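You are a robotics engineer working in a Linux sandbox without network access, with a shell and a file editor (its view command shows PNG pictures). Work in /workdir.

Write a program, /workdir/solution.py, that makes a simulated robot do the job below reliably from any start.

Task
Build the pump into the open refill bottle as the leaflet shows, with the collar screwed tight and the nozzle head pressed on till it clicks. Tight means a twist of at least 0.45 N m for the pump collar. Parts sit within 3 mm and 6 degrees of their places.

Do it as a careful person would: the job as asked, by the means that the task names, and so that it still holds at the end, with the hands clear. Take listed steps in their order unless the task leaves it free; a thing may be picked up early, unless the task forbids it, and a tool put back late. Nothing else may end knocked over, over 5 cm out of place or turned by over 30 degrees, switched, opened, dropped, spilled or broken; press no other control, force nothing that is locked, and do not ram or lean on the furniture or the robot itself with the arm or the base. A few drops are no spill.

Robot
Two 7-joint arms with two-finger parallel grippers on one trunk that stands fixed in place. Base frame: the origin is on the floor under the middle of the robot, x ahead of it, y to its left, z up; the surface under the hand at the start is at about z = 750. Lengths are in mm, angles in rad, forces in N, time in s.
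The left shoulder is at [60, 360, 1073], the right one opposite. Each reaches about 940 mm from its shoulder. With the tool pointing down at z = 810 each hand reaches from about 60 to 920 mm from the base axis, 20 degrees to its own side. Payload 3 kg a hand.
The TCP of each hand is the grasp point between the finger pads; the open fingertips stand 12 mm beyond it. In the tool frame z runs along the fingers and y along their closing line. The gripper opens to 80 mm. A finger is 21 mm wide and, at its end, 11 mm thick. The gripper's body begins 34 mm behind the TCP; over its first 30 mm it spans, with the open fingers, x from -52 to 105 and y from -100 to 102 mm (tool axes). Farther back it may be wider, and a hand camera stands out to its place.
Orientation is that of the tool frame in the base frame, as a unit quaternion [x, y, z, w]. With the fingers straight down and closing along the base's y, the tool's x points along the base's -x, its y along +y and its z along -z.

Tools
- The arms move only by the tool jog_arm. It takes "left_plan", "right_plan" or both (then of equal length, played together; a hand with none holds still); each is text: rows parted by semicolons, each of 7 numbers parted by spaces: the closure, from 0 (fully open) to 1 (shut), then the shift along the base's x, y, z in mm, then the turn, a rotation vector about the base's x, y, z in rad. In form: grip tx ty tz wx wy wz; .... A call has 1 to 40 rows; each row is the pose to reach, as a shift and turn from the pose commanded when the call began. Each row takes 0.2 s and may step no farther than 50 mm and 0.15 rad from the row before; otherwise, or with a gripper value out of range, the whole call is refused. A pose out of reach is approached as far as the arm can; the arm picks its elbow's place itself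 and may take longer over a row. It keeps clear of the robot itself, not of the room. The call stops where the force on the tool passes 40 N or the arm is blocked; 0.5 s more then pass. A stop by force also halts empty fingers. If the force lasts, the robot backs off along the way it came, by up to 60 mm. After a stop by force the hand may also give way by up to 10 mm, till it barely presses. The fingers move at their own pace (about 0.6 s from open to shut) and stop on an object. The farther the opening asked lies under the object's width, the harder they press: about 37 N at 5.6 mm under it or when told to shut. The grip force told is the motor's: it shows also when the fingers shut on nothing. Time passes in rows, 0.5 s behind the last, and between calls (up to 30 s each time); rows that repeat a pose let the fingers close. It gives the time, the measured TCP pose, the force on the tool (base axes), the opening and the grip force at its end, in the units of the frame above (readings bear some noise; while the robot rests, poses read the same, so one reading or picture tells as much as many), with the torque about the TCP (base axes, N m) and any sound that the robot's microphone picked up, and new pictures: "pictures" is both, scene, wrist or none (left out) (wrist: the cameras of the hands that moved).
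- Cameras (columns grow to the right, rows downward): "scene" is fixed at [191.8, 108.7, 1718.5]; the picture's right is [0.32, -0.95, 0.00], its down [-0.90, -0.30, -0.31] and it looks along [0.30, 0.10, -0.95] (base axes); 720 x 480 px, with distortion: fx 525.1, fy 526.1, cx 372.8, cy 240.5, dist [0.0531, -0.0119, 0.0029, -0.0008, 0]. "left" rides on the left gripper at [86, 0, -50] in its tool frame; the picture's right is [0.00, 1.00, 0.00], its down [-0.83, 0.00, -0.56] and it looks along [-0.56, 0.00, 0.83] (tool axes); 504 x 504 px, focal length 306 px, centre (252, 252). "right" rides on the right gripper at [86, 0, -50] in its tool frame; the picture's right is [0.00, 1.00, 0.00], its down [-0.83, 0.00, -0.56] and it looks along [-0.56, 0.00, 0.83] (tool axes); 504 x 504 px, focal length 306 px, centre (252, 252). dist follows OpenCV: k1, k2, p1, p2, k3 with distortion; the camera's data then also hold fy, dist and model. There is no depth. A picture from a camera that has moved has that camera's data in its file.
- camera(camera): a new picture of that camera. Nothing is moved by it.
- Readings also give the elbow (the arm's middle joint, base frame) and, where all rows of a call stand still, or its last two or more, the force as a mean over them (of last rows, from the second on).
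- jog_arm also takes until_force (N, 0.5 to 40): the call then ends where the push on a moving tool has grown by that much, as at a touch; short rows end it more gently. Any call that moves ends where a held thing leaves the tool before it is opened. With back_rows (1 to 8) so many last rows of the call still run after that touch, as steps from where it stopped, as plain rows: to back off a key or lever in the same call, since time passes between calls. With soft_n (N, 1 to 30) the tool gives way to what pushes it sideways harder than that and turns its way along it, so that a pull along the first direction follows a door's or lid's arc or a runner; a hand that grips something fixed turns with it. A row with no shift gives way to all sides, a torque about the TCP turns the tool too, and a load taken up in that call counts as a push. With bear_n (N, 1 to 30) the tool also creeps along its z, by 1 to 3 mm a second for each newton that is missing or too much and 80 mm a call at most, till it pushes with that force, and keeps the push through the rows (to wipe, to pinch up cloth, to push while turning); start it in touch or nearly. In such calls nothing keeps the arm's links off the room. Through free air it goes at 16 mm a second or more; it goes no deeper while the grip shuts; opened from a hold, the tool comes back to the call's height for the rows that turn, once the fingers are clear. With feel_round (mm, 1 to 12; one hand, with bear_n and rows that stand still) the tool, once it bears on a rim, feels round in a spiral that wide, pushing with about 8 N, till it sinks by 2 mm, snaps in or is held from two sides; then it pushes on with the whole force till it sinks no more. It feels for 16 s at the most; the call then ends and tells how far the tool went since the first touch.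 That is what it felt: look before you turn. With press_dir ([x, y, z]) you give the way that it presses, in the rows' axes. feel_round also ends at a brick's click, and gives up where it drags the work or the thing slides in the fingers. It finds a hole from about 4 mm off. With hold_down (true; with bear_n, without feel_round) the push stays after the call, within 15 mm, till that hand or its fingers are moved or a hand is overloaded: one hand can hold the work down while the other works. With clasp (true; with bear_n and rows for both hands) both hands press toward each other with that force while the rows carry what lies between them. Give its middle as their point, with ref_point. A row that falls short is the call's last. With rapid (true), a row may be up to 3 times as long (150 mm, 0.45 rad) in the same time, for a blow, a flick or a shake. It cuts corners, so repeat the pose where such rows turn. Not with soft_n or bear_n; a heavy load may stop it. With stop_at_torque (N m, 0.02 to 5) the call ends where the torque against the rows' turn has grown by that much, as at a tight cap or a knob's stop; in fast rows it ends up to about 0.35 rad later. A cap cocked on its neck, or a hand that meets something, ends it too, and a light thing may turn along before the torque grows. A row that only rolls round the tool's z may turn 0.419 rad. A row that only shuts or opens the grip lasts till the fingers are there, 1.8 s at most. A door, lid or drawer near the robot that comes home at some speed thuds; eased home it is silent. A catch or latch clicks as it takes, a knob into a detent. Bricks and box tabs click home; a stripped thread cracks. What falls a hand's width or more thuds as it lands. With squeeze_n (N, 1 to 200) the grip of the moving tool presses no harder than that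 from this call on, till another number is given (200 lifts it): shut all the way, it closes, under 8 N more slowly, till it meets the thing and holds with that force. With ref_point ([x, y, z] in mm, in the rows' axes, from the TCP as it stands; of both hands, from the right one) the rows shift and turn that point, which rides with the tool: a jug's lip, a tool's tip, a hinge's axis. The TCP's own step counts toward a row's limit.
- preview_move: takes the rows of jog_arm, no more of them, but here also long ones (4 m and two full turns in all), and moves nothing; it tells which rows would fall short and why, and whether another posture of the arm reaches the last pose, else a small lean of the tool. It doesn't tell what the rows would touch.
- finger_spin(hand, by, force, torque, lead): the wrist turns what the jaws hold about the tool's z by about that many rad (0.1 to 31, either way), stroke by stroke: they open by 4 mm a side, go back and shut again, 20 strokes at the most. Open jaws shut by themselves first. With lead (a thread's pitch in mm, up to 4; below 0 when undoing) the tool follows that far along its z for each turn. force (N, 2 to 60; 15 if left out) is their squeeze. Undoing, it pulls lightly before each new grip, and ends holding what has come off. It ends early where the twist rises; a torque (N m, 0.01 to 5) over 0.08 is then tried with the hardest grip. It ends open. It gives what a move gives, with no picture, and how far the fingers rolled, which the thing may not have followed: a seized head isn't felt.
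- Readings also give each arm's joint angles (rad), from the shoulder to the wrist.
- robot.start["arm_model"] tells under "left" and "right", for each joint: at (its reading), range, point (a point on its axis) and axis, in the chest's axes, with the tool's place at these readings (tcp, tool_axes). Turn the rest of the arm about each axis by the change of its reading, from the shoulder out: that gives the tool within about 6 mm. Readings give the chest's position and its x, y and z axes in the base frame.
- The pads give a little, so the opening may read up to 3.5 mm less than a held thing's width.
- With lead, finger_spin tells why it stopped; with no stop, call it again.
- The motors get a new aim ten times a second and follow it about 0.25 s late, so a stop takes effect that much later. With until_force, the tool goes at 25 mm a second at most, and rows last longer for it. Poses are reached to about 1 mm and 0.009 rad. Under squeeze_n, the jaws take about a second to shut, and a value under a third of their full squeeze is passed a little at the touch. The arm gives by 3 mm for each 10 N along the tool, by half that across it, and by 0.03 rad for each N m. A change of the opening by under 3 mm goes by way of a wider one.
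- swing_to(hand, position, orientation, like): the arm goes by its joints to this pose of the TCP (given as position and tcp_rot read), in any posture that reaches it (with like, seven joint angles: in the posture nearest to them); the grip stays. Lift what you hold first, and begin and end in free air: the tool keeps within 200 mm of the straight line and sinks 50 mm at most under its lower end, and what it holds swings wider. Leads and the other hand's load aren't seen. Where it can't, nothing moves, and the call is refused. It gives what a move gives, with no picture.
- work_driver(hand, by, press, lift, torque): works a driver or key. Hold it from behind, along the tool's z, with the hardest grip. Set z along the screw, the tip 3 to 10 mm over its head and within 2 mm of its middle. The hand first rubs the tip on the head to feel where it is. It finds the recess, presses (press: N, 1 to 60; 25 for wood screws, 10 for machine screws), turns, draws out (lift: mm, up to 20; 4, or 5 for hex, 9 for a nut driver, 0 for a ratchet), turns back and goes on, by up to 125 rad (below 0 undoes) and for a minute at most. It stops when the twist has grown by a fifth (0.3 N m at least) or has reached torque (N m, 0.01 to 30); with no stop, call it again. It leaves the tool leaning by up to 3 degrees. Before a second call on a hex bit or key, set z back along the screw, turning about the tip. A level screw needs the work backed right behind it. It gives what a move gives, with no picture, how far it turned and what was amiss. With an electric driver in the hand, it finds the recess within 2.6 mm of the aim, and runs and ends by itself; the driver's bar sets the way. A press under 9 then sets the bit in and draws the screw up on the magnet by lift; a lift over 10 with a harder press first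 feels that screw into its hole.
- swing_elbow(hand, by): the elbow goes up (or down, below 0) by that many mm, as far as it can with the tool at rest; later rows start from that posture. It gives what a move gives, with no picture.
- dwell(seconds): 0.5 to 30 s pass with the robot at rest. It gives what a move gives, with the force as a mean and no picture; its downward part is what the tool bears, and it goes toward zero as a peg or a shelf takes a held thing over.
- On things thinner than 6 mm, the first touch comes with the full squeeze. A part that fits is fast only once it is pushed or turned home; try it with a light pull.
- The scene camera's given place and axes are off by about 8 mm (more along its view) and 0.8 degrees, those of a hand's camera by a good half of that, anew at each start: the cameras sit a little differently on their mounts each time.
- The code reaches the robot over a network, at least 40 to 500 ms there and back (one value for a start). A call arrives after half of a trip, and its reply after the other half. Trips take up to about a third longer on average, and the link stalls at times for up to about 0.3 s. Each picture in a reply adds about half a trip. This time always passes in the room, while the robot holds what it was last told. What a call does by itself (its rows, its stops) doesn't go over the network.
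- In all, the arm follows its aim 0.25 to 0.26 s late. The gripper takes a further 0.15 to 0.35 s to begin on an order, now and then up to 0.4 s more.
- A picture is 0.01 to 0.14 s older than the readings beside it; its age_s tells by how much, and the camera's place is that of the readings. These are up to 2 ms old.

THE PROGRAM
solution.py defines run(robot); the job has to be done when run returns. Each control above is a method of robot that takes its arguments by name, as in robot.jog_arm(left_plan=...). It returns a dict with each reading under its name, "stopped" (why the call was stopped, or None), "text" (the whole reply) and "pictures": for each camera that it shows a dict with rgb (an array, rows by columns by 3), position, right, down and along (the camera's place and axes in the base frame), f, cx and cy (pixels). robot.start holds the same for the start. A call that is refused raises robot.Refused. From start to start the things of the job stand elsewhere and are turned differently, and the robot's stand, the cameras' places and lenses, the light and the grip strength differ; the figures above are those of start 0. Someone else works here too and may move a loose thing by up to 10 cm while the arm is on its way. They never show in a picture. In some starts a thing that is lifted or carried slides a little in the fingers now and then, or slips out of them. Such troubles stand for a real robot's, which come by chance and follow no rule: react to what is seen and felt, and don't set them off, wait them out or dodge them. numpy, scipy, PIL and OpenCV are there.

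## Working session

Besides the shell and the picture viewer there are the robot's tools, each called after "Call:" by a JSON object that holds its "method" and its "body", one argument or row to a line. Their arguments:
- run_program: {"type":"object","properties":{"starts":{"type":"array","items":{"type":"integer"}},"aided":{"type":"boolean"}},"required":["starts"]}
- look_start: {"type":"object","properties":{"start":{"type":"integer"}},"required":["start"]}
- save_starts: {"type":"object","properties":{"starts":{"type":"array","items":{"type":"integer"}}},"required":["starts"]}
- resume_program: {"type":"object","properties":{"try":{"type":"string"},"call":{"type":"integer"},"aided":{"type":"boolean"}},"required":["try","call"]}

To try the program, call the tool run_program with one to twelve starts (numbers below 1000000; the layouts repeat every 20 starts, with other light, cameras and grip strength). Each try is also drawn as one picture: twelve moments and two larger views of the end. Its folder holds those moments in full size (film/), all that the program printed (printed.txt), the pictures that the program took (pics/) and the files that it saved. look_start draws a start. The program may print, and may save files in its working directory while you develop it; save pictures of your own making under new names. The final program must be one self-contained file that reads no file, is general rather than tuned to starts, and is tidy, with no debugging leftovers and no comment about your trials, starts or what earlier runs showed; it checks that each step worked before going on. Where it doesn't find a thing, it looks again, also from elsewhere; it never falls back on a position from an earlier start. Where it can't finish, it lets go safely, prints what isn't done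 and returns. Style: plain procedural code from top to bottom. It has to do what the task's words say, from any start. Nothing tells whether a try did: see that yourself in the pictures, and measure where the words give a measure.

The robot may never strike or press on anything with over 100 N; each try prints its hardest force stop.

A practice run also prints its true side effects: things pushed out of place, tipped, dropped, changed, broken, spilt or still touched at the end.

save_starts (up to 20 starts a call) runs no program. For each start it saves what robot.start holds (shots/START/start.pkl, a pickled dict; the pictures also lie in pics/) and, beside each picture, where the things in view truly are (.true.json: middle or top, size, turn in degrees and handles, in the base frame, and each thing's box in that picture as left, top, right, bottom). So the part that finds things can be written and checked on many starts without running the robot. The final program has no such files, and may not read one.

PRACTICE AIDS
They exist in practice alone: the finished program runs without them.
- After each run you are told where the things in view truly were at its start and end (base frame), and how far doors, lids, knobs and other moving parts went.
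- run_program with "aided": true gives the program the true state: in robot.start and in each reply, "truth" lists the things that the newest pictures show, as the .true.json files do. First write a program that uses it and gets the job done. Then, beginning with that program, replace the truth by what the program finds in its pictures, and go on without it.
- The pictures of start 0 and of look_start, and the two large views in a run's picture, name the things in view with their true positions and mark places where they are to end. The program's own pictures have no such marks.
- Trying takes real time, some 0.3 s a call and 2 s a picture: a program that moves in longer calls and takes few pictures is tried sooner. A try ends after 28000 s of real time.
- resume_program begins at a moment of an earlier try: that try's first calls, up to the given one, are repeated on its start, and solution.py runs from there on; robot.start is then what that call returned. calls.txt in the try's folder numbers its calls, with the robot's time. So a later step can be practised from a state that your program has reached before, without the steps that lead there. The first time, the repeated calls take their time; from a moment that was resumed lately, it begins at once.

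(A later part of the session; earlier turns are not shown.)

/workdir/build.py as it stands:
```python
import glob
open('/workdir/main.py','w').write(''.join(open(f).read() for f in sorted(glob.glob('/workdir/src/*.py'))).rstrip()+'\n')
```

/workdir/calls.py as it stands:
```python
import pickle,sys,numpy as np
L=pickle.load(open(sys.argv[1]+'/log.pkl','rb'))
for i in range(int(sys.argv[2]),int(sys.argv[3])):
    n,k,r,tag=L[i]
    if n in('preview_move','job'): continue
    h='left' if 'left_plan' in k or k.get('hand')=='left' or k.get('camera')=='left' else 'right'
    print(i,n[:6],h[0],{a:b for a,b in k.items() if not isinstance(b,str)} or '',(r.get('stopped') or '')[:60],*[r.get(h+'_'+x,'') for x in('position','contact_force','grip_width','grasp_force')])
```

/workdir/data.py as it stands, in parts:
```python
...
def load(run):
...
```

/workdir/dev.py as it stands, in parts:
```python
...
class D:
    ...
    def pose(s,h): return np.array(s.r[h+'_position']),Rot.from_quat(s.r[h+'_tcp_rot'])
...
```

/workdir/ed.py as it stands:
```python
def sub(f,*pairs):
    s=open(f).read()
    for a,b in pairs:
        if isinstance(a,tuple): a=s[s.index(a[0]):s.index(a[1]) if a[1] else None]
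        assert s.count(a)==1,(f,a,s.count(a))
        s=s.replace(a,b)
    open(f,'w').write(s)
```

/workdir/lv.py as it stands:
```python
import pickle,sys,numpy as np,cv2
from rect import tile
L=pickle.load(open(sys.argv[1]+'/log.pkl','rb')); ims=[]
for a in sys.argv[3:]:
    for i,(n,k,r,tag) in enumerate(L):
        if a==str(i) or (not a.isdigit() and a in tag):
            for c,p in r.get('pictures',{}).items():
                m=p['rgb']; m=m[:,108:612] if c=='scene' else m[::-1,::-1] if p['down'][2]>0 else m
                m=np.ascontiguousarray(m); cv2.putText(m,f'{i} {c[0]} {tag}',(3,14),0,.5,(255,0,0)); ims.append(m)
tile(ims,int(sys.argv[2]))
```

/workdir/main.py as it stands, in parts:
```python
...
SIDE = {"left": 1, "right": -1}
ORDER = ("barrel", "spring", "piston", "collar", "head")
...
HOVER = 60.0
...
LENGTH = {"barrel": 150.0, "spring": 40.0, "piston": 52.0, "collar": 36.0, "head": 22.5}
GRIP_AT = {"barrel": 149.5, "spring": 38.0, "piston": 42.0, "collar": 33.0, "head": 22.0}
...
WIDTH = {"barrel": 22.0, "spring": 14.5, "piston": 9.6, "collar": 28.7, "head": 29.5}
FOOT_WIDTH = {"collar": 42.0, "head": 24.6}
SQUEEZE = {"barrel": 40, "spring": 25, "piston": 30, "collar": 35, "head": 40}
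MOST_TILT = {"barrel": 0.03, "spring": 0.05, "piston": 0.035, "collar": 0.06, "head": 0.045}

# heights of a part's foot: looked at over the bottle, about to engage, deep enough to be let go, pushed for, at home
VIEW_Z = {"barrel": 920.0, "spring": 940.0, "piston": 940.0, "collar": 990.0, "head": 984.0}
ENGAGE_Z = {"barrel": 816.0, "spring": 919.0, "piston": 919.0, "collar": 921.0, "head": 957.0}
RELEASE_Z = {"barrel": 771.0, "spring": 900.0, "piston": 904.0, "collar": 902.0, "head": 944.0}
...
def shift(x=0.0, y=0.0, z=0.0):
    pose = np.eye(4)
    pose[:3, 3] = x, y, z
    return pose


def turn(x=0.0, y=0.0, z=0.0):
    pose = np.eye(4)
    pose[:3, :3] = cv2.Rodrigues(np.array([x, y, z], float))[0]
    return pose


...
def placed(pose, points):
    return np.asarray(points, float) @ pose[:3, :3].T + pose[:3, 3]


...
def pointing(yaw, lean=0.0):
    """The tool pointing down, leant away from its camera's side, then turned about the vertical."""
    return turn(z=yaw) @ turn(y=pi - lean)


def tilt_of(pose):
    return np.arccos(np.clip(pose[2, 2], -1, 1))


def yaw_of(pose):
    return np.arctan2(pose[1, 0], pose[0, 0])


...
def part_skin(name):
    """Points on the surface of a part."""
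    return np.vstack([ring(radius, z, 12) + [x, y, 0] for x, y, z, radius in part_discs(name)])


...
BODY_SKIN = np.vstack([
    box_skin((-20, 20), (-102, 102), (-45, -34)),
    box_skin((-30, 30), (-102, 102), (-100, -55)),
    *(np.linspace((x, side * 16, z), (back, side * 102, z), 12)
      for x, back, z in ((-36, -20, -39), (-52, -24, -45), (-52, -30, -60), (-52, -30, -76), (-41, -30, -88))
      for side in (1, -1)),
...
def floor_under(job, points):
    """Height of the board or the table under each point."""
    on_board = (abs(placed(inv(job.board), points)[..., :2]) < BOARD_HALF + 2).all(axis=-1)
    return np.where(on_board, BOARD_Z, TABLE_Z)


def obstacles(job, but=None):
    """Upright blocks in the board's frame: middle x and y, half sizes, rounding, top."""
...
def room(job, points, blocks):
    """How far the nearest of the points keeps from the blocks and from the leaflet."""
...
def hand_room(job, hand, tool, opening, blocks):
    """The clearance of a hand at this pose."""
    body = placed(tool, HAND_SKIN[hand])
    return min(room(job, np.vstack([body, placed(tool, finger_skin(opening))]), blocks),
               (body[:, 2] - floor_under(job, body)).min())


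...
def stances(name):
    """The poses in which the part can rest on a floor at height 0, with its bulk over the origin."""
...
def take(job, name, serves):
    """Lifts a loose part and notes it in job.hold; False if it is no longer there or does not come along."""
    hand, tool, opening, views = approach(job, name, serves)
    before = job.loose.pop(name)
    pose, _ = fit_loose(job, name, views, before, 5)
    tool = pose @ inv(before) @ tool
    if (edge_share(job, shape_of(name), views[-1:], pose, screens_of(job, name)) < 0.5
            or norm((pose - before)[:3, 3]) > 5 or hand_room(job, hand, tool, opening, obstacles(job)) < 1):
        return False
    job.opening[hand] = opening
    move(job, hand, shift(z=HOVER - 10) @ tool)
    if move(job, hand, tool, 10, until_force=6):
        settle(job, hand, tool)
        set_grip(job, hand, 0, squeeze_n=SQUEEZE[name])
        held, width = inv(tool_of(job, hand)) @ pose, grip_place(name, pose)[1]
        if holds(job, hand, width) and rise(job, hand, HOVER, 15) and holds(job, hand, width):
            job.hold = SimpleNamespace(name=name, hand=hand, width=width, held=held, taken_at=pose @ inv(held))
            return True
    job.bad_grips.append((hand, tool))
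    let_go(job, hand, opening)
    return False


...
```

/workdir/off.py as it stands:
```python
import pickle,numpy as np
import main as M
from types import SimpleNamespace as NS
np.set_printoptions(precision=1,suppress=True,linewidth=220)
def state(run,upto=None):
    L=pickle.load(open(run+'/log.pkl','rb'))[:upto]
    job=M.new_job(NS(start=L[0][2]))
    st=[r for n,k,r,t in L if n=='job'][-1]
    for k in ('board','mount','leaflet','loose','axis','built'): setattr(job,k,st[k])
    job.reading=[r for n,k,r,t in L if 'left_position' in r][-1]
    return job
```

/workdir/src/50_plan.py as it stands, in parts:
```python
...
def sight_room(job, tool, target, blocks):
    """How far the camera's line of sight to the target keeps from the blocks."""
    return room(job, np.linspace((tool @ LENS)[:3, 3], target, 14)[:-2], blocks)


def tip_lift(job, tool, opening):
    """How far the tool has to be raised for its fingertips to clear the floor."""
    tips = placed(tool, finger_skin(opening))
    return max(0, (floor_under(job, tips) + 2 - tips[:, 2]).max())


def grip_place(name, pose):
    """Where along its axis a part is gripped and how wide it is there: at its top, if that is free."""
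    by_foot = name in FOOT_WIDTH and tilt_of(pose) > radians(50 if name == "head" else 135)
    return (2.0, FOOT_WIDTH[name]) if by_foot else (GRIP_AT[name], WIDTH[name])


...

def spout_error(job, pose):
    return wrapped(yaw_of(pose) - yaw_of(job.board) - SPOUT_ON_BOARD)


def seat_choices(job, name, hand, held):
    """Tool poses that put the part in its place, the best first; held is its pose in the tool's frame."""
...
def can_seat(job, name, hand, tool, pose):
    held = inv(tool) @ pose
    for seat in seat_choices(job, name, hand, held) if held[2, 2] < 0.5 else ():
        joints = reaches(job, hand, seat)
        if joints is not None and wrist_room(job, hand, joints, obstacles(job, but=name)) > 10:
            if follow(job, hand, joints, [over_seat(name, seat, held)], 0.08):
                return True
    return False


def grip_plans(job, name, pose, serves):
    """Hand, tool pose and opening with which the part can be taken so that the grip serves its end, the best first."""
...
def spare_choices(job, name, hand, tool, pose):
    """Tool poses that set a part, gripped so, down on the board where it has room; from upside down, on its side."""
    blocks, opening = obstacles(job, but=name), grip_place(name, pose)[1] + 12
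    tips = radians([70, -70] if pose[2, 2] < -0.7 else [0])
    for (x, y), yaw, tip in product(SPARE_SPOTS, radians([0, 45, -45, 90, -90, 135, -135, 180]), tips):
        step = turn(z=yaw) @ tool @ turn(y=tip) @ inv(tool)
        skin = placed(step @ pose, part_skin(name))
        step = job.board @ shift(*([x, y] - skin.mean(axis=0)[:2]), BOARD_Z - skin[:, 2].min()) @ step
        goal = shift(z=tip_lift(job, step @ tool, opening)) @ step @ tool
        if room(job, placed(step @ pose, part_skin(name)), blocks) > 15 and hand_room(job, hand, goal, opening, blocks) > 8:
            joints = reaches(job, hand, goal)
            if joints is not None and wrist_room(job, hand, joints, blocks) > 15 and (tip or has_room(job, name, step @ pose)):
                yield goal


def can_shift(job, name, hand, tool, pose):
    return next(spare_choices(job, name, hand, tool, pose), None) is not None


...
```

```bash
cd /workdir; for s in 96 97 98 99; do echo == $s; grep -E "INJECT|find_part|False|None$|> survey|set_down|turn_spout|press_home|preview|Error|approach|heard: [^s]|stopped" runs/021_start$s/dev.txt | grep -v "clicked False"| cut -c1-150; done
```

```text
== 96
> survey barrel #6 6s
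  find_part collar: [346.4 -28.6 754.4] t9.4 y-0    TRUE [344.0, -29.0, 771.0] t11 y25.0 z749.0
  find_part head: [ 561.  -266.1  756.5] t0.0 y-74    TRUE [565.0, -279.0, 767.0] t0 y-74.0 z756.0
  find_part piston: [587.9 -30.7 756.3] t0.0 y-0    TRUE [588.0, -31.0, 782.0] t0 y104.0 z756.0
  find_part barrel: [565.   54.6 782.3] t90.2 y-90    TRUE [490.0, 54.0, 782.0] t90 y-90.0 z764.0
  find_part spring: [ 494.8 -259.1  755.6] t0.0 y0    TRUE [495.0, -259.0, 776.0] t0 y159.0 z756.0
  approach barrel: left, [415.5  54.3 781.9] t179.8 y-180, 46.00, [2] 
      INJECT drop False barrel low at [414.3  53.7 888.8]
      # 59 jog_arm heard: thud
finish barrel: False axis [492.5 -70.8]
finish barrel: False axis [492.5 -70.8]
> survey barrel #79 151s
  find_part collar: [346.4 -28.7 754.1] t9.7 y-0    TRUE [344.0, -29.0, 771.0] t11 y25.0 z749.0
  find_part head: [ 560.9 -266.2  756.2] t0.0 y-74    TRUE [565.0, -279.0, 767.0] t0 y-74.0 z756.0
  find_part piston: [587.8 -30.6 756.3] t0.0 y-0    TRUE [588.0, -31.0, 782.0] t0 y104.0 z756.0
  find_part barrel: [561.8 100.4 759.3] t83.7 y-82    TRUE [488.0, 89.0, 767.0] t84 y-89.0 z734.0
  find_part spring: [ 494.8 -259.2  755.5] t0.0 y0    TRUE [495.0, -259.0, 776.0] t0 y159.0 z756.0
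  approach barrel: left, [413.5  79.  775.8] t171.3 y-172, 34.00, [2] 
      # 148 jog_arm stopped in row 20 (left hand): the force on the tool changed by as much as was asked; the 
  approach spring: right, [ 494.8 -259.2  793.5] t180.0 y-140, 38.50, [2] 
      INJECT drop False spring low at [ 494.1 -260.2  888.8]
      # 177 jog_arm heard: thud
spring_in_barrel : False 
finish spring: False axis [491.7 -72.1]
spring_in_barrel : False 
finish spring: False axis [491.3 -72.5]
> survey spring #195 379s
  find_part collar: [346.4 -28.5 754.1] t9.4 y-0    TRUE [344.0, -29.0, 771.0] t11 y25.0 z749.0
  find_part head: [ 561.1 -265.9  756.3] t0.0 y-74    TRUE [565.0, -279.0, 767.0] t0 y-74.0 z756.0
  find_part piston: [587.9 -30.5 756.4] t0.0 y-0    TRUE [588.0, -31.0, 782.0] t0 y104.0 z756.0
  find_part spring: [ 491.4 -251.1  762.6] t88.2 y-166    TRUE [487.0, -232.0, 763.0] t90 y-166.0 z756.0
  approach spring: right, [ 482.3 -214.3  770.3] t178.2 y-76, 38.50, [2] 
      # 238 jog_arm stopped in row 1 (right hand): the force on the tool passed its limit at 40 N (the reading
take spring: False 
> survey spring #242 488s
  find_part collar: [346.3 -28.6 754.1] t9.1 y-0    TRUE [344.0, -29.0, 771.0] t11 y25.0 z749.0
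  find_part head: [ 561.4 -266.   756.2] t0.0 y-74    TRUE [565.0, -279.0, 767.0] t0 y-74.0 z756.0
  find_part piston: [588.  -30.5 756.3] t0.0 y-0    TRUE [588.0, -31.0, 782.0] t0 y104.0 z756.0
  find_part spring: [ 491.8 -251.1  762.7] t88.9 y-166    TRUE [487.0, -232.0, 763.0] t90 y-166.0 z756.0
  approach spring: right, [ 482.5 -214.2  770.2] t178.9 y-76, 38.50, [2] 
  approach piston: right, [588.  -30.5 800. ] t170.0 y-3, 33.60, [2] 
      INJECT drop False piston low at [588.5 -31.  894. ]
      # 331 jog_arm heard: thud
finish piston: False axis [492.7 -73.9]
finish piston: False axis [492.7 -73.9]
> survey piston #351 724s
  find_part collar: [346.4 -28.7 754.2] t9.5 y-0    TRUE [344.0, -29.0, 771.0] t11 y25.0 z749.0
  find_part head: [ 561.2 -266.   756.3] t0.0 y-74    TRUE [565.0, -279.0, 767.0] t0 y-74.0 z756.0
  find_part piston: [570.4 -15.7 765.8] t94.8 y-83    TRUE [545.0, -19.0, 763.0] t95 y100.0 z749.0
== 97
> survey barrel #6 4s
  find_part collar: [ 503.8 -208.6  755.8] t0.0 y-0    TRUE [504.0, -209.0, 774.0] t0 y112.0 z756.0
  find_part head: [ 674.9 -221.7  756.3] t0.0 y150    TRUE [663.0, -215.0, 767.0] t0 y150.0 z756.0
  find_part piston: [648.1 -97.4 756.3] t0.0 y0    TRUE [648.0, -98.0, 782.0] t0 y-149.0 z756.0
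  find_part barrel: [665.3 104.9 783.2] t90.3 y-90    TRUE [590.0, 104.0, 782.0] t90 y-90.0 z764.0
  find_part spring: [490.9  94.8 756.1] t0.0 y-0    TRUE [491.0, 94.0, 776.0] t0 y178.0 z756.0
  approach barrel: left, [515.8 104.7 782.5] t179.7 y-180, 46.00, [2] 
      INJECT drop False barrel low at [516.7 104.8 901.5]
      # 56 jog_arm heard: thud
finish barrel: False axis [592.8 -20.3]
finish barrel: False axis [592.8 -20.3]
> survey barrel #76 128s
  find_part collar: [ 503.9 -208.7  755.7] t0.0 y-0    TRUE [504.0, -209.0, 774.0] t0 y112.0 z756.0
  find_part head: [ 675.2 -221.7  756.2] t0.0 y150    TRUE [663.0, -215.0, 767.0] t0 y150.0 z756.0
  find_part piston: [648.3 -97.4 756.3] t0.0 y0    TRUE [648.0, -98.0, 782.0] t0 y-149.0 z756.0
  find_part barrel: [713.4 136.5 752.9] t83.9 y112    TRUE [794.0, 169.0, 761.0] t84 y114.0 z732.0
  find_part spring: [490.8  94.7 755.9] t0.0 y-0    TRUE [491.0, 94.0, 776.0] t0 y178.0 z756.0
== 98
> survey barrel #6 6s
  find_part collar: [363.5 177.  755.5] t5.0 y0    TRUE [365.0, 175.0, 774.0] t0 y40.0 z756.0
  find_part head: [328.5 -30.4 749.5] t0.0 y95    TRUE [328.0, -17.0, 761.0] t0 y94.0 z750.0
  find_part piston: [362.5 114.5 756.8] t0.0 y-0    TRUE [363.0, 114.0, 782.0] t0 y-51.0 z756.0
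  find_part barrel: [564.9 154.7 783.4] t90.3 y-90    TRUE [490.0, 154.0, 782.0] t90 y-90.0 z764.0
  find_part spring: None    TRUE [564.0, 31.0, 776.0] t0 y-143.0 z756.0
  approach barrel: left, [415.4 154.6 782.5] t179.7 y-180, 46.00, [2] 
      INJECT drop False barrel low at [417.6 155.4 888. ]
finish barrel: False axis [492.4  29.5]
finish barrel: False axis [492.4  29.5]
> survey barrel #75 129s
  find_part collar: [364.  175.9 755.4] t0.0 y0    TRUE [365.0, 175.0, 774.0] t0 y40.0 z756.0
  find_part head: [328.5 -30.4 749.3] t0.0 y94    TRUE [328.0, -17.0, 761.0] t0 y94.0 z750.0
  find_part piston: [362.5 114.7 756.6] t0.0 y-0    TRUE [363.0, 114.0, 782.0] t0 y-51.0 z756.0
  find_part barrel: None    TRUE [667.0, 110.0, 763.0] t82 y32.0 z729.0
  find_part spring: [563.9  31.7 755.8] t0.0 y0    TRUE [564.0, 31.0, 776.0] t0 y-143.0 z756.0
  find_part barrel: None    TRUE [667.0, 110.0, 763.0] t82 y32.0 z729.0
== 99
> survey barrel #6 4s
  find_part collar: [347.   49.3 756.3] t0.0 y-0    TRUE [347.0, 49.0, 774.0] t0 y-160.0 z756.0
  find_part head: [ 554.  -156.   756.3] t0.0 y69    TRUE [559.0, -143.0, 767.0] t0 y69.0 z756.0
  find_part piston: [581.2 -63.5 750.5] t0.0 y0    TRUE [581.0, -64.0, 776.0] t0 y96.0 z750.0
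  find_part barrel: [515.3 154.4 782.9] t90.2 y-90    TRUE [440.0, 154.0, 782.0] t90 y-90.0 z764.0
  find_part spring: [533.9  80.3 755.7] t0.0 y0    TRUE [534.0, 80.0, 776.0] t0 y52.0 z756.0
  approach barrel: right, [365.8 154.4 782.3] t179.8 y180, 46.00, [2] 
      INJECT drop False barrel low at [365.9 154.8 868.5]
finish barrel: False axis [442.7  29.4]
finish barrel: False axis [442.7  29.4]
> survey barrel #73 118s
  find_part collar: [347.   49.5 756.2] t0.0 y-0    TRUE [347.0, 49.0, 774.0] t0 y-160.0 z756.0
  find_part head: [ 554.  -156.   756.2] t0.0 y69    TRUE [559.0, -143.0, 767.0] t0 y69.0 z756.0
  find_part piston: [581.2 -63.5 750.4] t0.0 y0    TRUE [581.0, -64.0, 776.0] t0 y96.0 z750.0
  find_part barrel: [514.5 154.7 782.9] t90.5 y-90    TRUE [439.0, 154.0, 782.0] t90 y-90.0 z757.0
  find_part spring: [534.1  80.5 755.8] t0.0 y-0    TRUE [534.0, 80.0, 776.0] t0 y52.0 z756.0
  approach barrel: right, [365.  154.4 781.7] t179.5 y-180, 46.00, [2] 
      # 133 jog_arm stopped in row 20 (right hand): the force on the tool changed by as much as was asked; the
  approach spring: left, [534.1  80.5 796.7] t160.0 y28, 38.50, [2] 
      INJECT drop False spring low at [535.3  80.4 885. ]
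      # 161 jog_arm heard: thud
spring_in_barrel : False 
finish spring: False axis [443.3  29.7]
spring_in_barrel : False 
finish spring: False axis [442.8  29.9]
> survey spring #179 342s
  find_part collar: [347.1  49.4 756.1] t0.0 y0    TRUE [347.0, 49.0, 774.0] t0 y-160.0 z756.0
  find_part head: [ 554.2 -156.   756.1] t0.0 y69    TRUE [559.0, -143.0, 767.0] t0 y69.0 z756.0
  find_part piston: [581.4 -63.4 750.5] t0.0 y0    TRUE [581.0, -64.0, 776.0] t0 y96.0 z750.0
  find_part spring: [544.2  75.9 755.8] t0.0 y-0    TRUE [544.0, 75.0, 776.0] t0 y42.0 z756.0
  approach spring: left, [544.2  75.9 793.8] t180.0 y12, 38.50, [2] 
  approach piston: right, [581.4 -63.4 792.5] t180.0 y-143, 33.60, [2] 
      INJECT drop False piston low at [580.7 -62.9 912.5]
      # 267 jog_arm heard: thud
finish piston: False axis [442.7  29.6]
finish piston: False axis [442.7  29.6]
> survey piston #287 537s
  find_part collar: [347.1  49.4 756.3] t0.0 y-0    TRUE [347.0, 49.0, 774.0] t0 y-160.0 z756.0
  find_part head: [ 554.3 -155.9  756.2] t0.0 y69    TRUE [559.0, -143.0, 767.0] t0 y69.0 z756.0
  find_part piston: [513.3  17.1 766.2] t95.5 y37    TRUE [529.0, -4.0, 763.0] t95 y36.0 z751.0
  approach piston: right, [539.3 -17.2 772.9] t159.5 y-53, 33.60, [2] 
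      # 363 jog_arm stopped in row 11 (right hand): the force on the tool changed by as much as was asked; the
  approach collar: right, [347.1  49.4 789.3] t180.0 y-175, 52.70, [2] 
      INJECT drop False collar low at [347.3  48.8 862.7]
finish collar: False axis [441.5  30.7]
finish collar: False axis [441.5  30.7]
> survey collar #409 740s
  find_part collar: [346.   47.4 756.3] t0.0 y0    TRUE [346.0, 47.0, 774.0] t0 y-163.0 z756.0
  find_part head: [ 554.3 -155.8  756.2] t0.0 y69    TRUE [559.0, -143.0, 767.0] t0 y69.0 z756.0
  approach collar: right, [346.   47.4 789.3] t180.0 y179, 52.70, [2] 
      # 472 jog_arm stopped in row 15 (right hand): the force on the tool changed by as much as was asked; the
      # 495 finger_spin stopped: the twist at the wrist rose to the torque asked for
  approach head: right, [ 554.3 -155.8  778.2] t180.0 y-141, 53.50, [2] 
      INJECT drop False head low at [ 553.8 -155.6  851.5]
finish head: False axis [443.8  29.5]
finish head: False axis [443.8  29.5]
> survey head #538 1001s
  find_part head: [ 536.8 -161.5  756.2] t0.0 y55    TRUE [545.0, -150.0, 767.0] t0 y55.0 z756.0
  approach head: right, [ 536.8 -161.5  778.2] t180.0 y-155, 53.50, [2] 
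      # 610 jog_arm heard: snap / stopped in row 15 (right hand): the force on the tool changed by as much as was asked; the
> turn_spout  #621 1146s
turn_spout : None 
```

View /workdir/runs/021_start97/film.png

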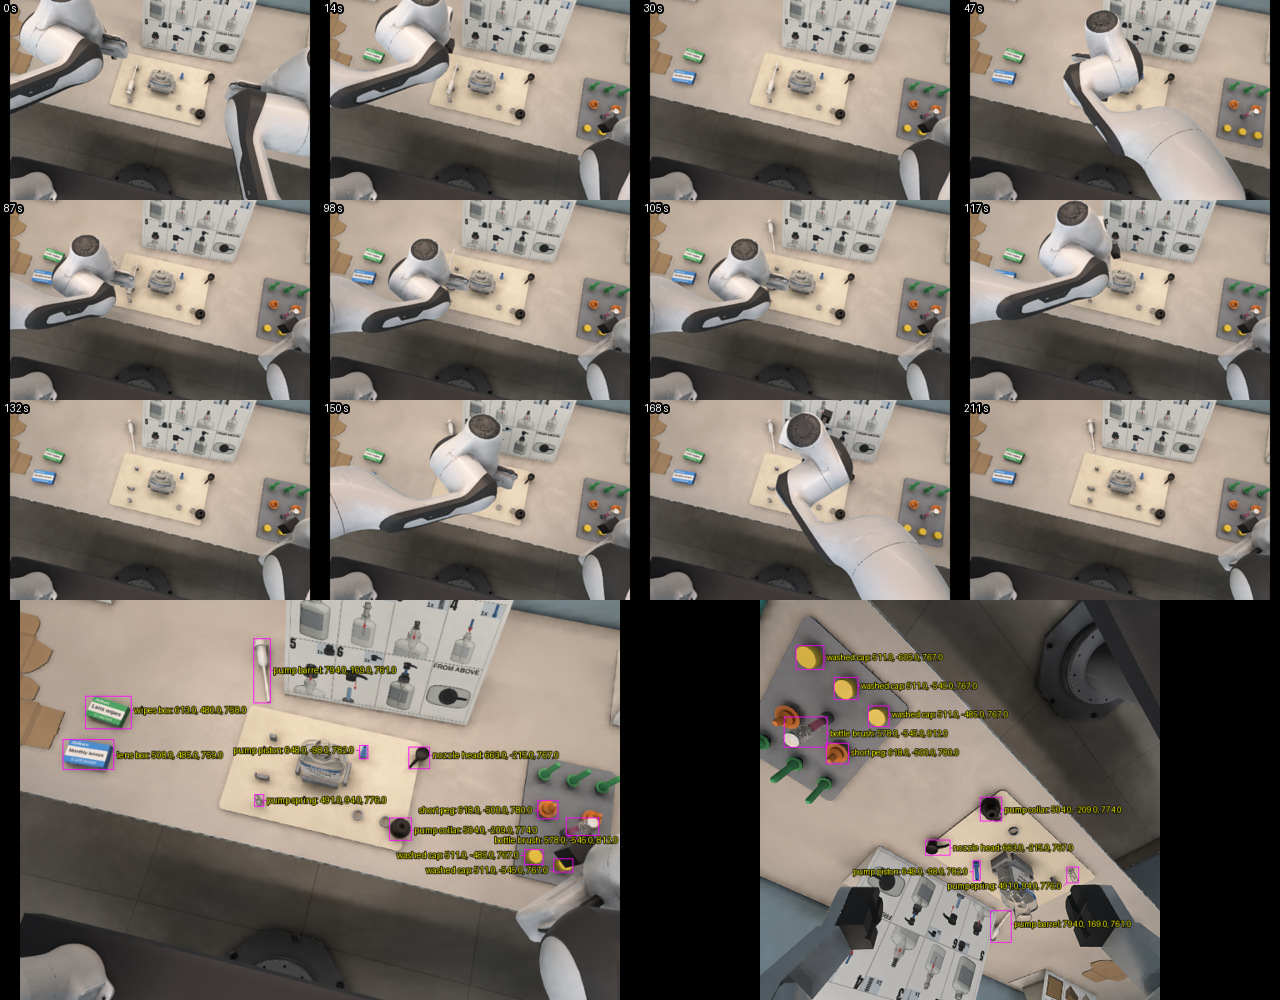

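```bash
cd /workdir; python calls.py runs/021_start96 228 242; python - <<'E'
import pickle
L=pickle.load(open('/workdir/runs/021_start98/log.pkl','rb'))
print([(i,k['camera']) for i,(n,k,r,t) in enumerate(L) if n=='camera' and i>75])
E
python lv.py runs/021_start98 3 78 81 84 87 90 95
```

```text
228 camera r      
231 jog_ar r   [529.9, -203.8, 890.1] [-0.4, -0.4, 0.3] 79.6 0.2
232 camera r      
234 jog_ar r   [482.5, -212.2, 831.7] [0.7, -0.6, -0.4] 79.6 0.0
235 camera r      
236 jog_ar r   [482.0, -214.5, 816.7] [-0.6, 0.5, -0.7] 39.4 0.0
237 jog_ar r {'until_force': 6}  [482.1, -213.4, 768.7] [-0.9, -0.4, 2.4] 38.5 0.2
238 jog_ar r {'squeeze_n': 25} stopped in row 1 (right hand): the force on the tool passed  [482.0, -213.0, 768.6] [-1.4, -0.1, 3.2] 21.6 0.0
239 jog_ar r   [482.2, -213.0, 768.6] [0.6, -0.4, 0.4] 37.9 0.0
240 jog_ar r   [481.1, -214.3, 818.4] [0.3, 0.1, 0.2] 37.9 0.0
[(79, 'left'), (82, 'left'), (85, 'left'), (88, 'left'), (92, 'left'), (97, 'right'), (100, 'right'), (103, 'right'), (106, 'right'), (110, 'right'), (115, 'left'), (118, 'left'), (121, 'left'), (124, 'left'), (127, 'left'), (130, 'left'), (133, 'left'), (136, 'left'), (141, 'right'), (144, 'right'), (147, 'right'), (150, 'right'), (153, 'right'), (156, 'right'), (159, 'right'), (162, 'right')]Traceback (most recent call last):
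  File "/workdir/lv.py", line 10, in <module>
    tile(ims,int(sys.argv[2]))
    ~~~~^^^^^^^^^^^^^^^^^^^^^^
  File "/workdir/rect.py", line 20, in tile
    H=max(i.shape[0] for i in ims);W=max(i.shape[1] for i in ims)
ValueError: max() iterable argument is empty
```

```bash
cd /workdir; python lv.py runs/021_start98 3 79 82 85 88 92 121; python - <<'E'
import pickle
L=pickle.load(open('/workdir/runs/021_start96/log.pkl','rb'))
print(L[238][2]['text'][:900]); print(L[238][1])
E
```

```text
time_s: 484.3
left_position: [400.0, 401.6, 1129.0]
left_tcp_rot: [0.383, 0.924, -0.001, 0.0]
left_contact_force: [-0.5, 0.3, 0.5]
left_mean force: [-0.09, -0.1, -0.04]
left_moment: [-0.02, -0.01, -0.02]
left_grip_width: 79.7
left_grasp_force: 0.1
left_joint angles: [0.602, -0.836, -0.571, 2.534, -0.419, 1.375, -0.506]
left_elbow: [-67.6, 504.5, 1336.5]
right_position: [482.0, -213.0, 768.6]
right_tcp_rot: [0.789, -0.614, 0.018, 0.015]
right_contact_force: [-1.4, -0.1, 3.2]
right_mean force: [-0.72, -0.07, 3.64]
right_moment: [0.01, -0.02, 0.06]
right_grip_width: 21.6
right_grasp_force: 0.0
right_joint angles: [0.508, 0.398, -0.143, 2.532, 0.04, 0.223, -1.482]
right_elbow: [238.0, -272.7, 1331.4]
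right joints allow a turn about the tool's z of: [4.363, -2.967]
chest position: [0.2, -0.1, 1072.9]
chest axes: [[1.0, 0.0, 0.0], [0.0, 1.0, 0.0], [0.0, 0.0, 1.0]]
stops so far: 1, the hardest 
{'right_plan': '1.0000 0.0000 0.0000 0.0000 0.0000 0.0000 0.0000;1.0000 0.0000 0.0000 0.0000 0.0000 0.0000 0.0000;1.0000 0.0000 0.0000 0.0000 0.0000 0.0000 0.0000;1.0000 0.0000 0.0000 0.0000 0.0000 0.0000 0.0000', 'squeeze_n': 25}
```

View /workdir/pics/m.png

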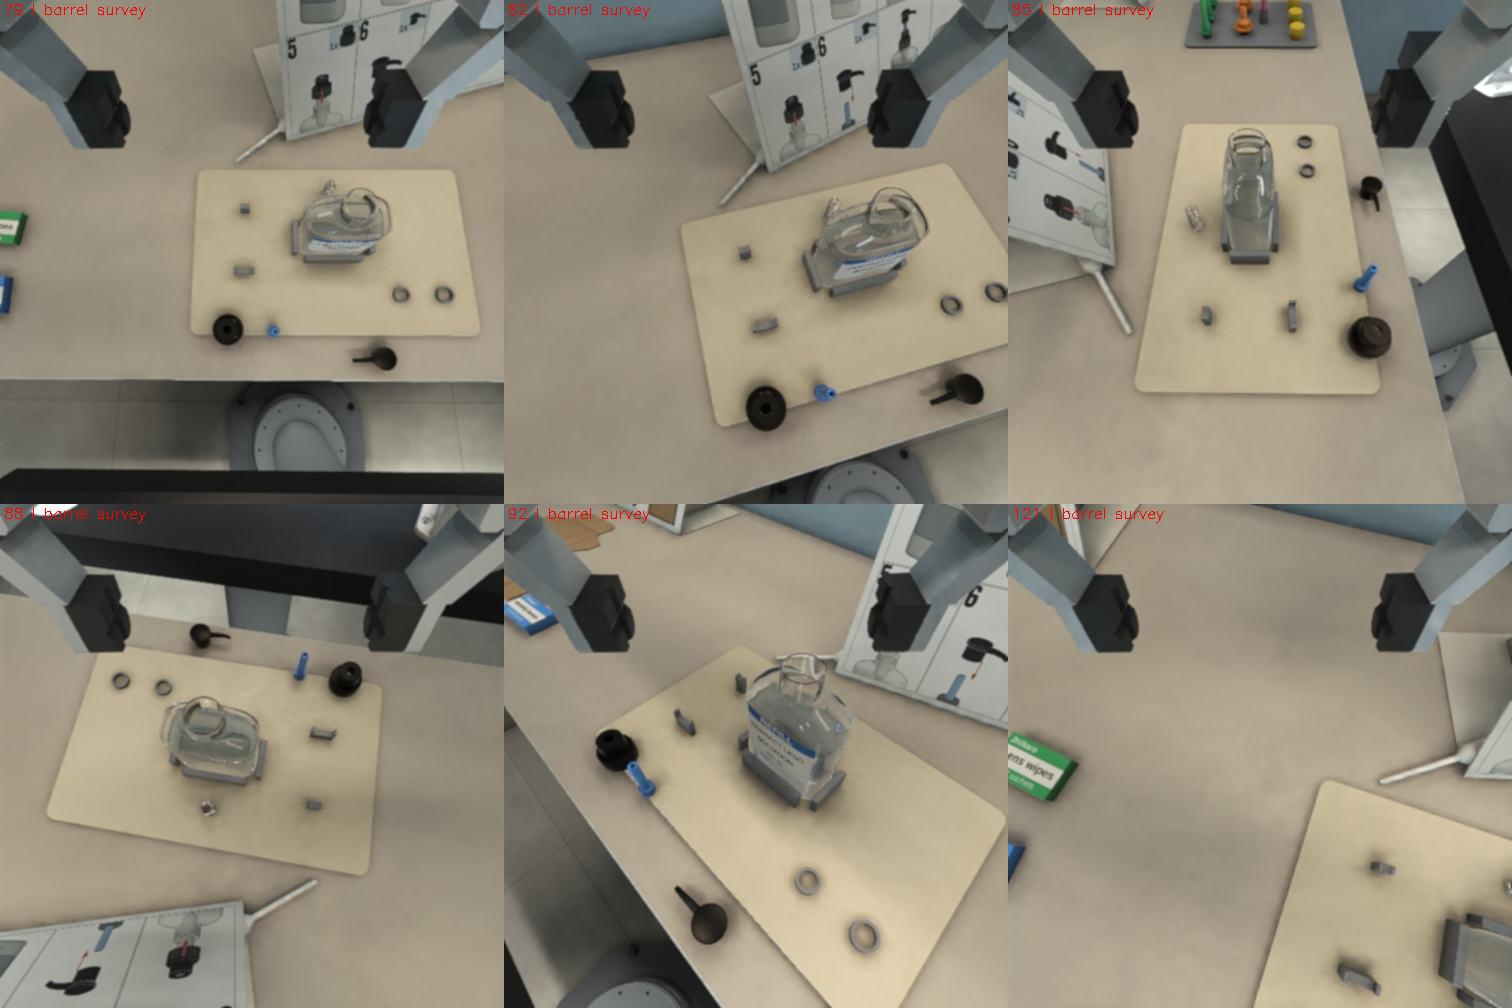

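```bash
cd /workdir; cat ed.py; cat map.py; python - <<'E'
from ed import sub
sub('src/10_head.py',
 ('FOOT_WIDTH = {"collar": 42.0, "head": 24.6}\n',''),
 ('MOST_TILT = {"barrel": 0.03, "spring": 0.05, "piston": 0.035, "collar": 0.06, "head": 0.045}\n',
  '''MOST_TILT = {"barrel": 0.03, "spring": 0.05, "piston": 0.035, "collar": 0.06, "head": 0.045}
# further places, down to the foot, where a part that has fallen over can be gripped, and its width there
LOWER_GRIPS = {"barrel": [(115, 22.0), (70, 6.0), (25, 6.0)], "spring": [(20, 14.5), (2, 14.5)],
               "piston": [(28, 9.6), (2, 16.2)], "collar": [(2, 42.0)], "head": [(2, 24.6)]}
'''))
sub('src/50_plan.py',
 ('floor_under(job, tips) + 2 - tips','floor_under(job, tips) + 2.5 - tips'),
 (('def grip_place(name, pose):','def spout_error'),
'''def grip_places(name, pose):
    """Where along its axis a part that lies so can be gripped, and how wide it is there."""
    places = [(GRIP_AT[name], WIDTH[name])] + LOWER_GRIPS[name]
    if pose[2, 2] > 0.7:
        return places[:1]
    return places[-1:] if pose[2, 2] < -0.7 or name == "head" else places


def width_at(name, pose, tool):
    height = (inv(pose) @ tool)[2, 3]
    return min(grip_places(name, pose), key=lambda place: abs(place[0] - height))[1]


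def grip_choices(job, name, pose):
    """Cost, hand and tool pose of each grip that suits the part as it lies."""
    lying = abs(pose[2, 2]) < 0.7
    across = [side + step for side in (0, 180) for step in (0, 15, -15, 30, -30)]
    yaws = np.arctan2(pose[2, 1], pose[2, 0]) + radians(across if lying else np.arange(0, 360, 15))
    if name == "head" and not lying:
        yaws = radians(across)
    plain_leans = [-pi / 2, pi / 2] if lying else [pi * (pose[2, 2] < 0)]
    skin, body = placed(pose, part_skin(name)), cKDTree(BODY_SKIN)
    for (height, width), yaw, plain, slant in product(grip_places(name, pose), yaws, plain_leans, radians(range(-40, 41, 10))):
        lean = plain + slant
        overhang = max(0, 12 * abs(np.cos(lean)) + 10.5 * abs(np.sin(lean)) - 12)
        tool = pose @ shift(z=height + overhang * np.sign(height - LENGTH[name] / 2)) @ pointing(yaw, lean)
        lift = tip_lift(job, tool, width + 24)
        tool = shift(z=lift) @ tool
        if tool[2, 2] > -0.7 or lift > 12.5 or body.query(placed(inv(tool), skin))[0].min() < 12:
            continue
        cost = 0.3 * lift + 3 * abs(np.sin(yaw)) * (name == "head")
        cost += 20 * abs(tool[2, 1]) + 2 * abs(slant) if lying else 6 * abs(slant)
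        for hand, side in SIDE.items():
            away = tool[:2, 3] - [60, side * 360]
            easy_yaw = np.arctan2(away[1], away[0]) - side * radians(20) + pi
            stretch = norm(away) / 200 + max(0, norm(away) - 550) / 50
            yield cost + stretch - np.cos(yaw_of(tool) - easy_yaw), hand, tool


def roomy_grips(job, name, pose, blocks):
    """The grips for which there is room, the best first; a narrow gap or a blocked view puts one back."""
    waiting = []
    for cost, hand, tool in sorted(grip_choices(job, name, pose), key=first):
        width = width_at(name, pose, tool)
        gaps = {opening: hand_room(job, hand, tool, opening, blocks) for opening in (width + 24, width + 12)}
        opening = max(gaps, key=lambda opening: min(gaps[opening], 8))
        if gaps[opening] > 2:
            hidden = sight_room(job, shift(z=HOVER) @ tool, placed(tool, [0, 0, 10]), blocks) < 8
            insort(waiting, (cost + max(0, 80 / gaps[opening] - 3.2) + 6 * hidden, hand, tool, opening), key=first)
        while waiting and waiting[0][0] <= cost:
            yield waiting.pop(0)[1:]
    yield from (grip[1:] for grip in waiting)


def spout_error'''),
 ('''    for seat in seat_choices(job, name, hand, held) if held[2, 2] < 0.5 else ():
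''','''    by_top = name == "head" or inv(held)[2, 3] > GRIP_AT[name] - 6
    for seat in seat_choices(job, name, hand, held) if by_top and held[2, 2] < 0.5 else ():
'''),
 ('grip_place(name, pose)[1] + 12','width_at(name, pose, tool) + 12'))
sub('src/60_task.py',
 ('''    tool = pose @ inv(before) @ tool
''','''    tool = pose @ inv(before) @ tool
    tool = shift(z=tip_lift(job, tool, opening)) @ tool
'''),
 ('grip_place(name, pose)[1]','width_at(name, pose, tool)'))
E
python build.py; grep -n "spout_error" main.py | head -3
```

```text
def sub(f,*pairs):
    s=open(f).read()
    for a,b in pairs:
        if isinstance(a,tuple): a=s[s.index(a[0]):s.index(a[1]) if a[1] else None]
        assert s.count(a)==1,(f,a,s.count(a))
        s=s.replace(a,b)
    open(f,'w').write(s)
from off import *
import sys,time
from multiprocessing import Pool
base=state('runs/018_start83')
def cell(a):
    bx,by,lf,name,x,y,yaw=a; job=NS(**vars(base)); job.board=M.shift(bx,by); job.leaflet=M.shift(bx+lf,by); job.axis=np.array([bx+10.,by]); job.loose={}; job.built=list(M.ORDER[:M.ORDER.index(name)])
    p=M.shift(bx+x,by+y,0)@M.turn(z=np.radians(yaw)); p[2,3]=M.floor_under(job,p[:3,3])
    if M.room(job,M.placed(p,M.part_skin(name)),M.obstacles(job)[:5])<8: return '#'
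    return '.' if any(M.grip_plans(job,name,p,lambda *a:True)) else 'X'
if __name__=='__main__':
  with Pool(2) as P:
    for bx,by,lf,name,yaw in eval(sys.argv[1]):
        t=time.time(); ys=range(150,-151,-30); rows=[''.join(P.map(cell,[(bx,by,lf,name,x,y,yaw) for y in ys])) for x in (180,150,120,90,60,0,-45,-75)]
        print(bx,by,lf,name,yaw,' '.join(rows),f'{time.time()-t:.0f}s',flush=True)
939:def spout_errordef spout_error(job, pose):
1345:    back = turn(z=-np.clip(spout_error(job, pose), -pi / 2, pi / 2))
1379:        if at_home and (name != "head" or abs(spout_error(job, pose)) < radians(2.5)):
```

```bash
cd /workdir; sed -i 's/def spout_errordef spout_error/def spout_error/' src/50_plan.py; python build.py; cat > map2.py <<'E'
from off import *
import sys,time
from multiprocessing import Pool
base=state('runs/018_start83')
def cell(seed):
    rng=np.random.default_rng(seed); name=sys.argv[1]
    job=NS(**vars(base)); bx,by=rng.choice([433,483,533,583]),rng.choice([-71,-21,29,79]); job.board=M.shift(bx,by); job.leaflet=M.shift(bx+rng.uniform(175,250),by+rng.uniform(-100,100))@M.turn(z=rng.uniform(-.2,.2)); job.axis=np.array([bx+10.,by]); job.loose={}; job.built=list(M.ORDER[:M.ORDER.index(name)]); job.bad_grips=[]
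    st=[s for s in M.stances(name) if (abs(s[2,2])<0.7 if sys.argv[2]=='lying' else s[2,2]<-0.7 if sys.argv[2]=='upside' else s[2,2]>0.7)][-36 if name=='barrel' else 0:]
    while 1:
        x,y=rng.uniform(-150,160),rng.uniform(-230,230)
        p=M.shift(bx+x,by+y,0)@st[rng.integers(len(st))]; p[2,3]+=M.floor_under(job,M.placed(p,M.part_skin(name))).max()
        if M.room(job,M.placed(p,M.part_skin(name)),M.obstacles(job))>1: break
    t=time.time()
    r='seat' if any(M.grip_plans(job,name,p,M.can_seat)) else 'shift' if any(M.grip_plans(job,name,p,M.can_shift)) else 'nospot' if any(M.grip_plans(job,name,p,lambda *a:True)) else 'NONE'
    return r,int(bx),int(by),round(x),round(y),round(np.degrees(np.arctan2(p[1,2],p[0,2]))),round(time.time()-t)
if __name__=='__main__':
  with Pool(2) as P:
    R=P.map(cell,range(int(sys.argv[3])),1)
    from collections import Counter
    print(sys.argv[1:3],Counter(r[0] for r in R),'max time',max(r[-1] for r in R)); print([r for r in R if r[0] in('NONE','nospot')])
E
export OMP_NUM_THREADS=1; time (for n in piston barrel; do timeout 280 python map2.py $n lying 60; done)
```

```text
['piston', 'lying'] Counter({'seat': 40, 'shift': 14, 'NONE': 6}) max time 18
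[('NONE', 483, 29, 156, 61, 60, 2), ('NONE', 533, -21, 17, -87, -170, 3), ('NONE', 583, -21, 102, 22, -120, 3), ('NONE', 583, -21, 18, -137, 180, 2), ('NONE', 483, -71, 121, -117, 100, 4), ('NONE', 583, 29, 152, -182, -90, 1)]
['barrel', 'lying'] Counter({'seat': 53, 'shift': 5, 'NONE': 2}) max time 17
[('NONE', 583, -21, 102, 22, -120, 6), ('NONE', 533, 79, 90, 5, 130, 6)]
real	3m6.478s
user	5m43.156s
sys	0m1.003s
```

```bash
cd /workdir; python - <<'E'
from ed import sub
sub('src/50_plan.py',
 (('def width_at(name, pose, tool):','def roomy_grips'),
'''def width_at(name, pose, tool):
    """How wide the part is between the fingers of this grip."""
    grip = inv(pose) @ tool
    if abs(grip[2, 1]) > 0.7:
        return LENGTH[name]
    return min(grip_places(name, pose), key=lambda place: abs(place[0] - grip[2, 3]))[1]


def grips_on(name, pose):
    """Cost and tool pose of the ways to grip a part that lies so: across its axis or, if it has fallen, end to end."""
    lying = abs(pose[2, 2]) < 0.7
    upward = np.arctan2(pose[2, 1], pose[2, 0])
    yaws = radians([side + step for side in (0, 180) for step in (0, 15, -15, 30, -30)]) + upward * lying
    if not lying and name != "head":
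        yaws = radians(range(0, 360, 15))
    plain_leans = (-pi / 2, pi / 2) if lying else [pi * (pose[2, 2] < 0)]
    slants = radians(range(-40, 41, 10))
    for (height, _), yaw, plain, slant in product(grip_places(name, pose), yaws, plain_leans, slants):
        overhang = max(0, 12 * abs(np.cos(plain + slant)) + 10.5 * abs(np.sin(plain + slant)) - 12)
        tool = pose @ shift(z=height + overhang * np.sign(height - LENGTH[name] / 2)) @ pointing(yaw, plain + slant)
        yield (2 if lying else 6) * abs(slant) + 20 * abs(tool[2, 1]) + 3 * abs(np.sin(yaw)) * (name == "head"), tool
    for yaw, slant in product((pi / 2, -pi / 2), slants) if lying and LENGTH[name] < 56 else ():
        yield 8 + abs(slant), pose @ shift(z=LENGTH[name] / 2) @ turn(z=upward) @ turn(y=pi / 2) @ pointing(yaw, slant)


def grip_choices(job, name, pose):
    """Cost, hand and tool pose of each grip from above whose fingertips clear the floor."""
    skin, body = placed(pose, part_skin(name)), cKDTree(BODY_SKIN)
    for cost, tool in grips_on(name, pose):
        lift = tip_lift(job, tool, width_at(name, pose, tool) + 24)
        tool = shift(z=lift) @ tool
        if tool[2, 2] > -0.7 or lift > 12.5 or body.query(placed(inv(tool), skin))[0].min() < 12:
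            continue
        for hand, side in SIDE.items():
            away = tool[:2, 3] - [60, side * 360]
            easy_yaw = np.arctan2(away[1], away[0]) - side * radians(20) + pi
            stretch = norm(away) / 200 + max(0, norm(away) - 550) / 50
            yield cost + 0.3 * lift + stretch - np.cos(yaw_of(tool) - easy_yaw), hand, tool


'''),
 ('''    by_top = name == "head" or inv(held)[2, 3] > GRIP_AT[name] - 6
''','''    by_top = abs(held[1, 2]) < 0.3 and (name == "head" or inv(held)[2, 3] > GRIP_AT[name] - 6)
'''))
E
python build.py; export OMP_NUM_THREADS=1; time (for n in piston spring; do timeout 280 python map2.py $n lying 60; done)
```

```text
['piston', 'lying'] Counter({'seat': 40, 'shift': 17, 'NONE': 3}) max time 17
[('NONE', 483, 29, 156, 61, 60, 2), ('NONE', 533, -21, 17, -87, -170, 3), ('NONE', 583, -21, 102, 22, -120, 2)]
['spring', 'lying'] Counter({'seat': 36, 'shift': 20, 'NONE': 4}) max time 16
[('NONE', 483, 29, 156, 61, 60, 3), ('NONE', 533, -21, 17, -87, -170, 3), ('NONE', 583, -21, 102, 22, -120, 4), ('NONE', 583, 29, 30, 134, -110, 3)]
real	2m48.586s
user	5m17.562s
sys	0m0.833s
```

```bash
cd /workdir; export OMP_NUM_THREADS=1; time (for a in "collar lying" "head lying" "collar upside" "head upside"; do timeout 140 python map2.py $a 30; done)
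```

```text
['collar', 'lying'] Counter({'seat': 24, 'shift': 5, 'NONE': 1}) max time 11
[('NONE', 583, -21, 102, 22, -120, 5)]
['head', 'lying'] Counter({'seat': 25, 'NONE': 3, 'nospot': 1, 'shift': 1}) max time 3
[('NONE', 483, 29, -53, -35, 100, 3), ('NONE', 483, 29, 156, 61, -150, 3), ('nospot', 433, 79, 72, -15, 90, 3), ('NONE', 583, -21, 102, 22, -140, 3)]
real	5m38.064s
user	1m49.646s
sys	0m1.187s
```

```bash
cd /workdir; export OMP_NUM_THREADS=1; cat > t1.py <<'E'
from off import *
import time
base=state('runs/018_start83')
for name in ('collar','head'):
    job=NS(**vars(base)); bx,by=483,29; job.board=M.shift(bx,by); job.leaflet=M.shift(bx+220,by); job.axis=np.array([bx+10.,by]); job.loose={}; job.built=list(M.ORDER[:M.ORDER.index(name)]); job.bad_grips=[]
    st=[s for s in M.stances(name) if s[2,2]<-0.7]
    p=M.shift(bx+30,by-140,756)@st[0]
    print(name,len(st),p)
    t=time.time(); g=list(M.roomy_grips(job,name,p,M.obstacles(job))); print(len(g),time.time()-t)
    for h,tool,o in g[:6]:
        t=time.time(); print(h,tool[:3,3],np.degrees(M.tilt_of(tool)),np.degrees(M.yaw_of(tool)),o,M.can_shift(job,name,h,tool,p),time.time()-t)
E
python t1.py
```

```text
collar 1 [[   1.    0.    0.  513.]
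 [   0.   -1.   -0. -111.]
 [   0.    0.   -1.  792.]
 [   0.    0.    0.    1.]]
184 3.2946999073028564
right [ 513. -111.  790.] 179.99999914622634 -105.00000000000001 66.0 False 0.44780826568603516
right [ 513. -111.  790.] 180.0 -90.0 66.0 False 0.491330623626709
right [ 513. -111.  790.] 180.0 -75.0 66.0 False 0.47708773612976074
right [ 513. -111.  790.] 180.0 -119.99999999999999 66.0 False 0.5465714931488037
right [ 513. -111.  790.] 180.0 -59.99999999999999 66.0 False 0.6622538566589355
right [ 513.  -111.   791.6] 170.00000000000003 -119.99999999999999 66.0 False 0.6690125465393066
head 36 [[   1.     0.     0.   510. ]
 [   0.    -1.    -0.  -111. ]
 [   0.     0.    -1.   778.5]
 [   0.     0.     0.     1. ]]
28 1.5158491134643555
right [ 510.  -111.   779.4] 160.0 149.99999999999997 48.6 False 0.7534134387969971
right [ 510.  -111.   778.1] 170.00000000000003 150.0 48.6 False 0.7659955024719238
right [ 510.  -111.   780.1] 150.0 149.99999999999997 48.6 False 0.6483900547027588
right [ 510.  -111.   779.4] 160.0 -29.999999999999996 48.6 True 0.06288599967956543
right [ 510.  -111.   780.4] 140.0 165.0 48.6 False 0.6165695190429688
right [ 510.  -111.   778.1] 170.00000000000003 -29.999999999999996 48.6 False 0.6135642528533936
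```

```bash
cd /workdir; python - <<'E'
from ed import sub
sub('src/50_plan.py',
 ('''    tips = radians([70, -70] if pose[2, 2] < -0.7 else [0])
''','''    tips = [tip for tip in radians([75, -75] if pose[2, 2] < -0.7 else [0]) if (tool @ turn(y=tip))[2, 2] < -0.7]
'''))
E
python build.py; export OMP_NUM_THREADS=1; time (for a in "collar upside" "head upside"; do timeout 250 python map2.py $a 30; done)
```

```text
['head', 'upside'] Counter({'shift': 23, 'nospot': 4, 'NONE': 3}) max time 18
[('NONE', 483, 29, -53, -35, 0, 4), ('nospot', 583, -71, -121, -31, 130, 15), ('nospot', 533, 79, -133, -54, 110, 17), ('nospot', 483, 29, 156, 61, 60, 6), ('NONE', 433, 79, 72, -15, 180, 4), ('nospot', 583, -21, 151, 29, 110, 8), ('NONE', 583, -21, 102, 22, -120, 4)]
real	6m32.798s
user	4m38.199s
sys	0m0.601s
```

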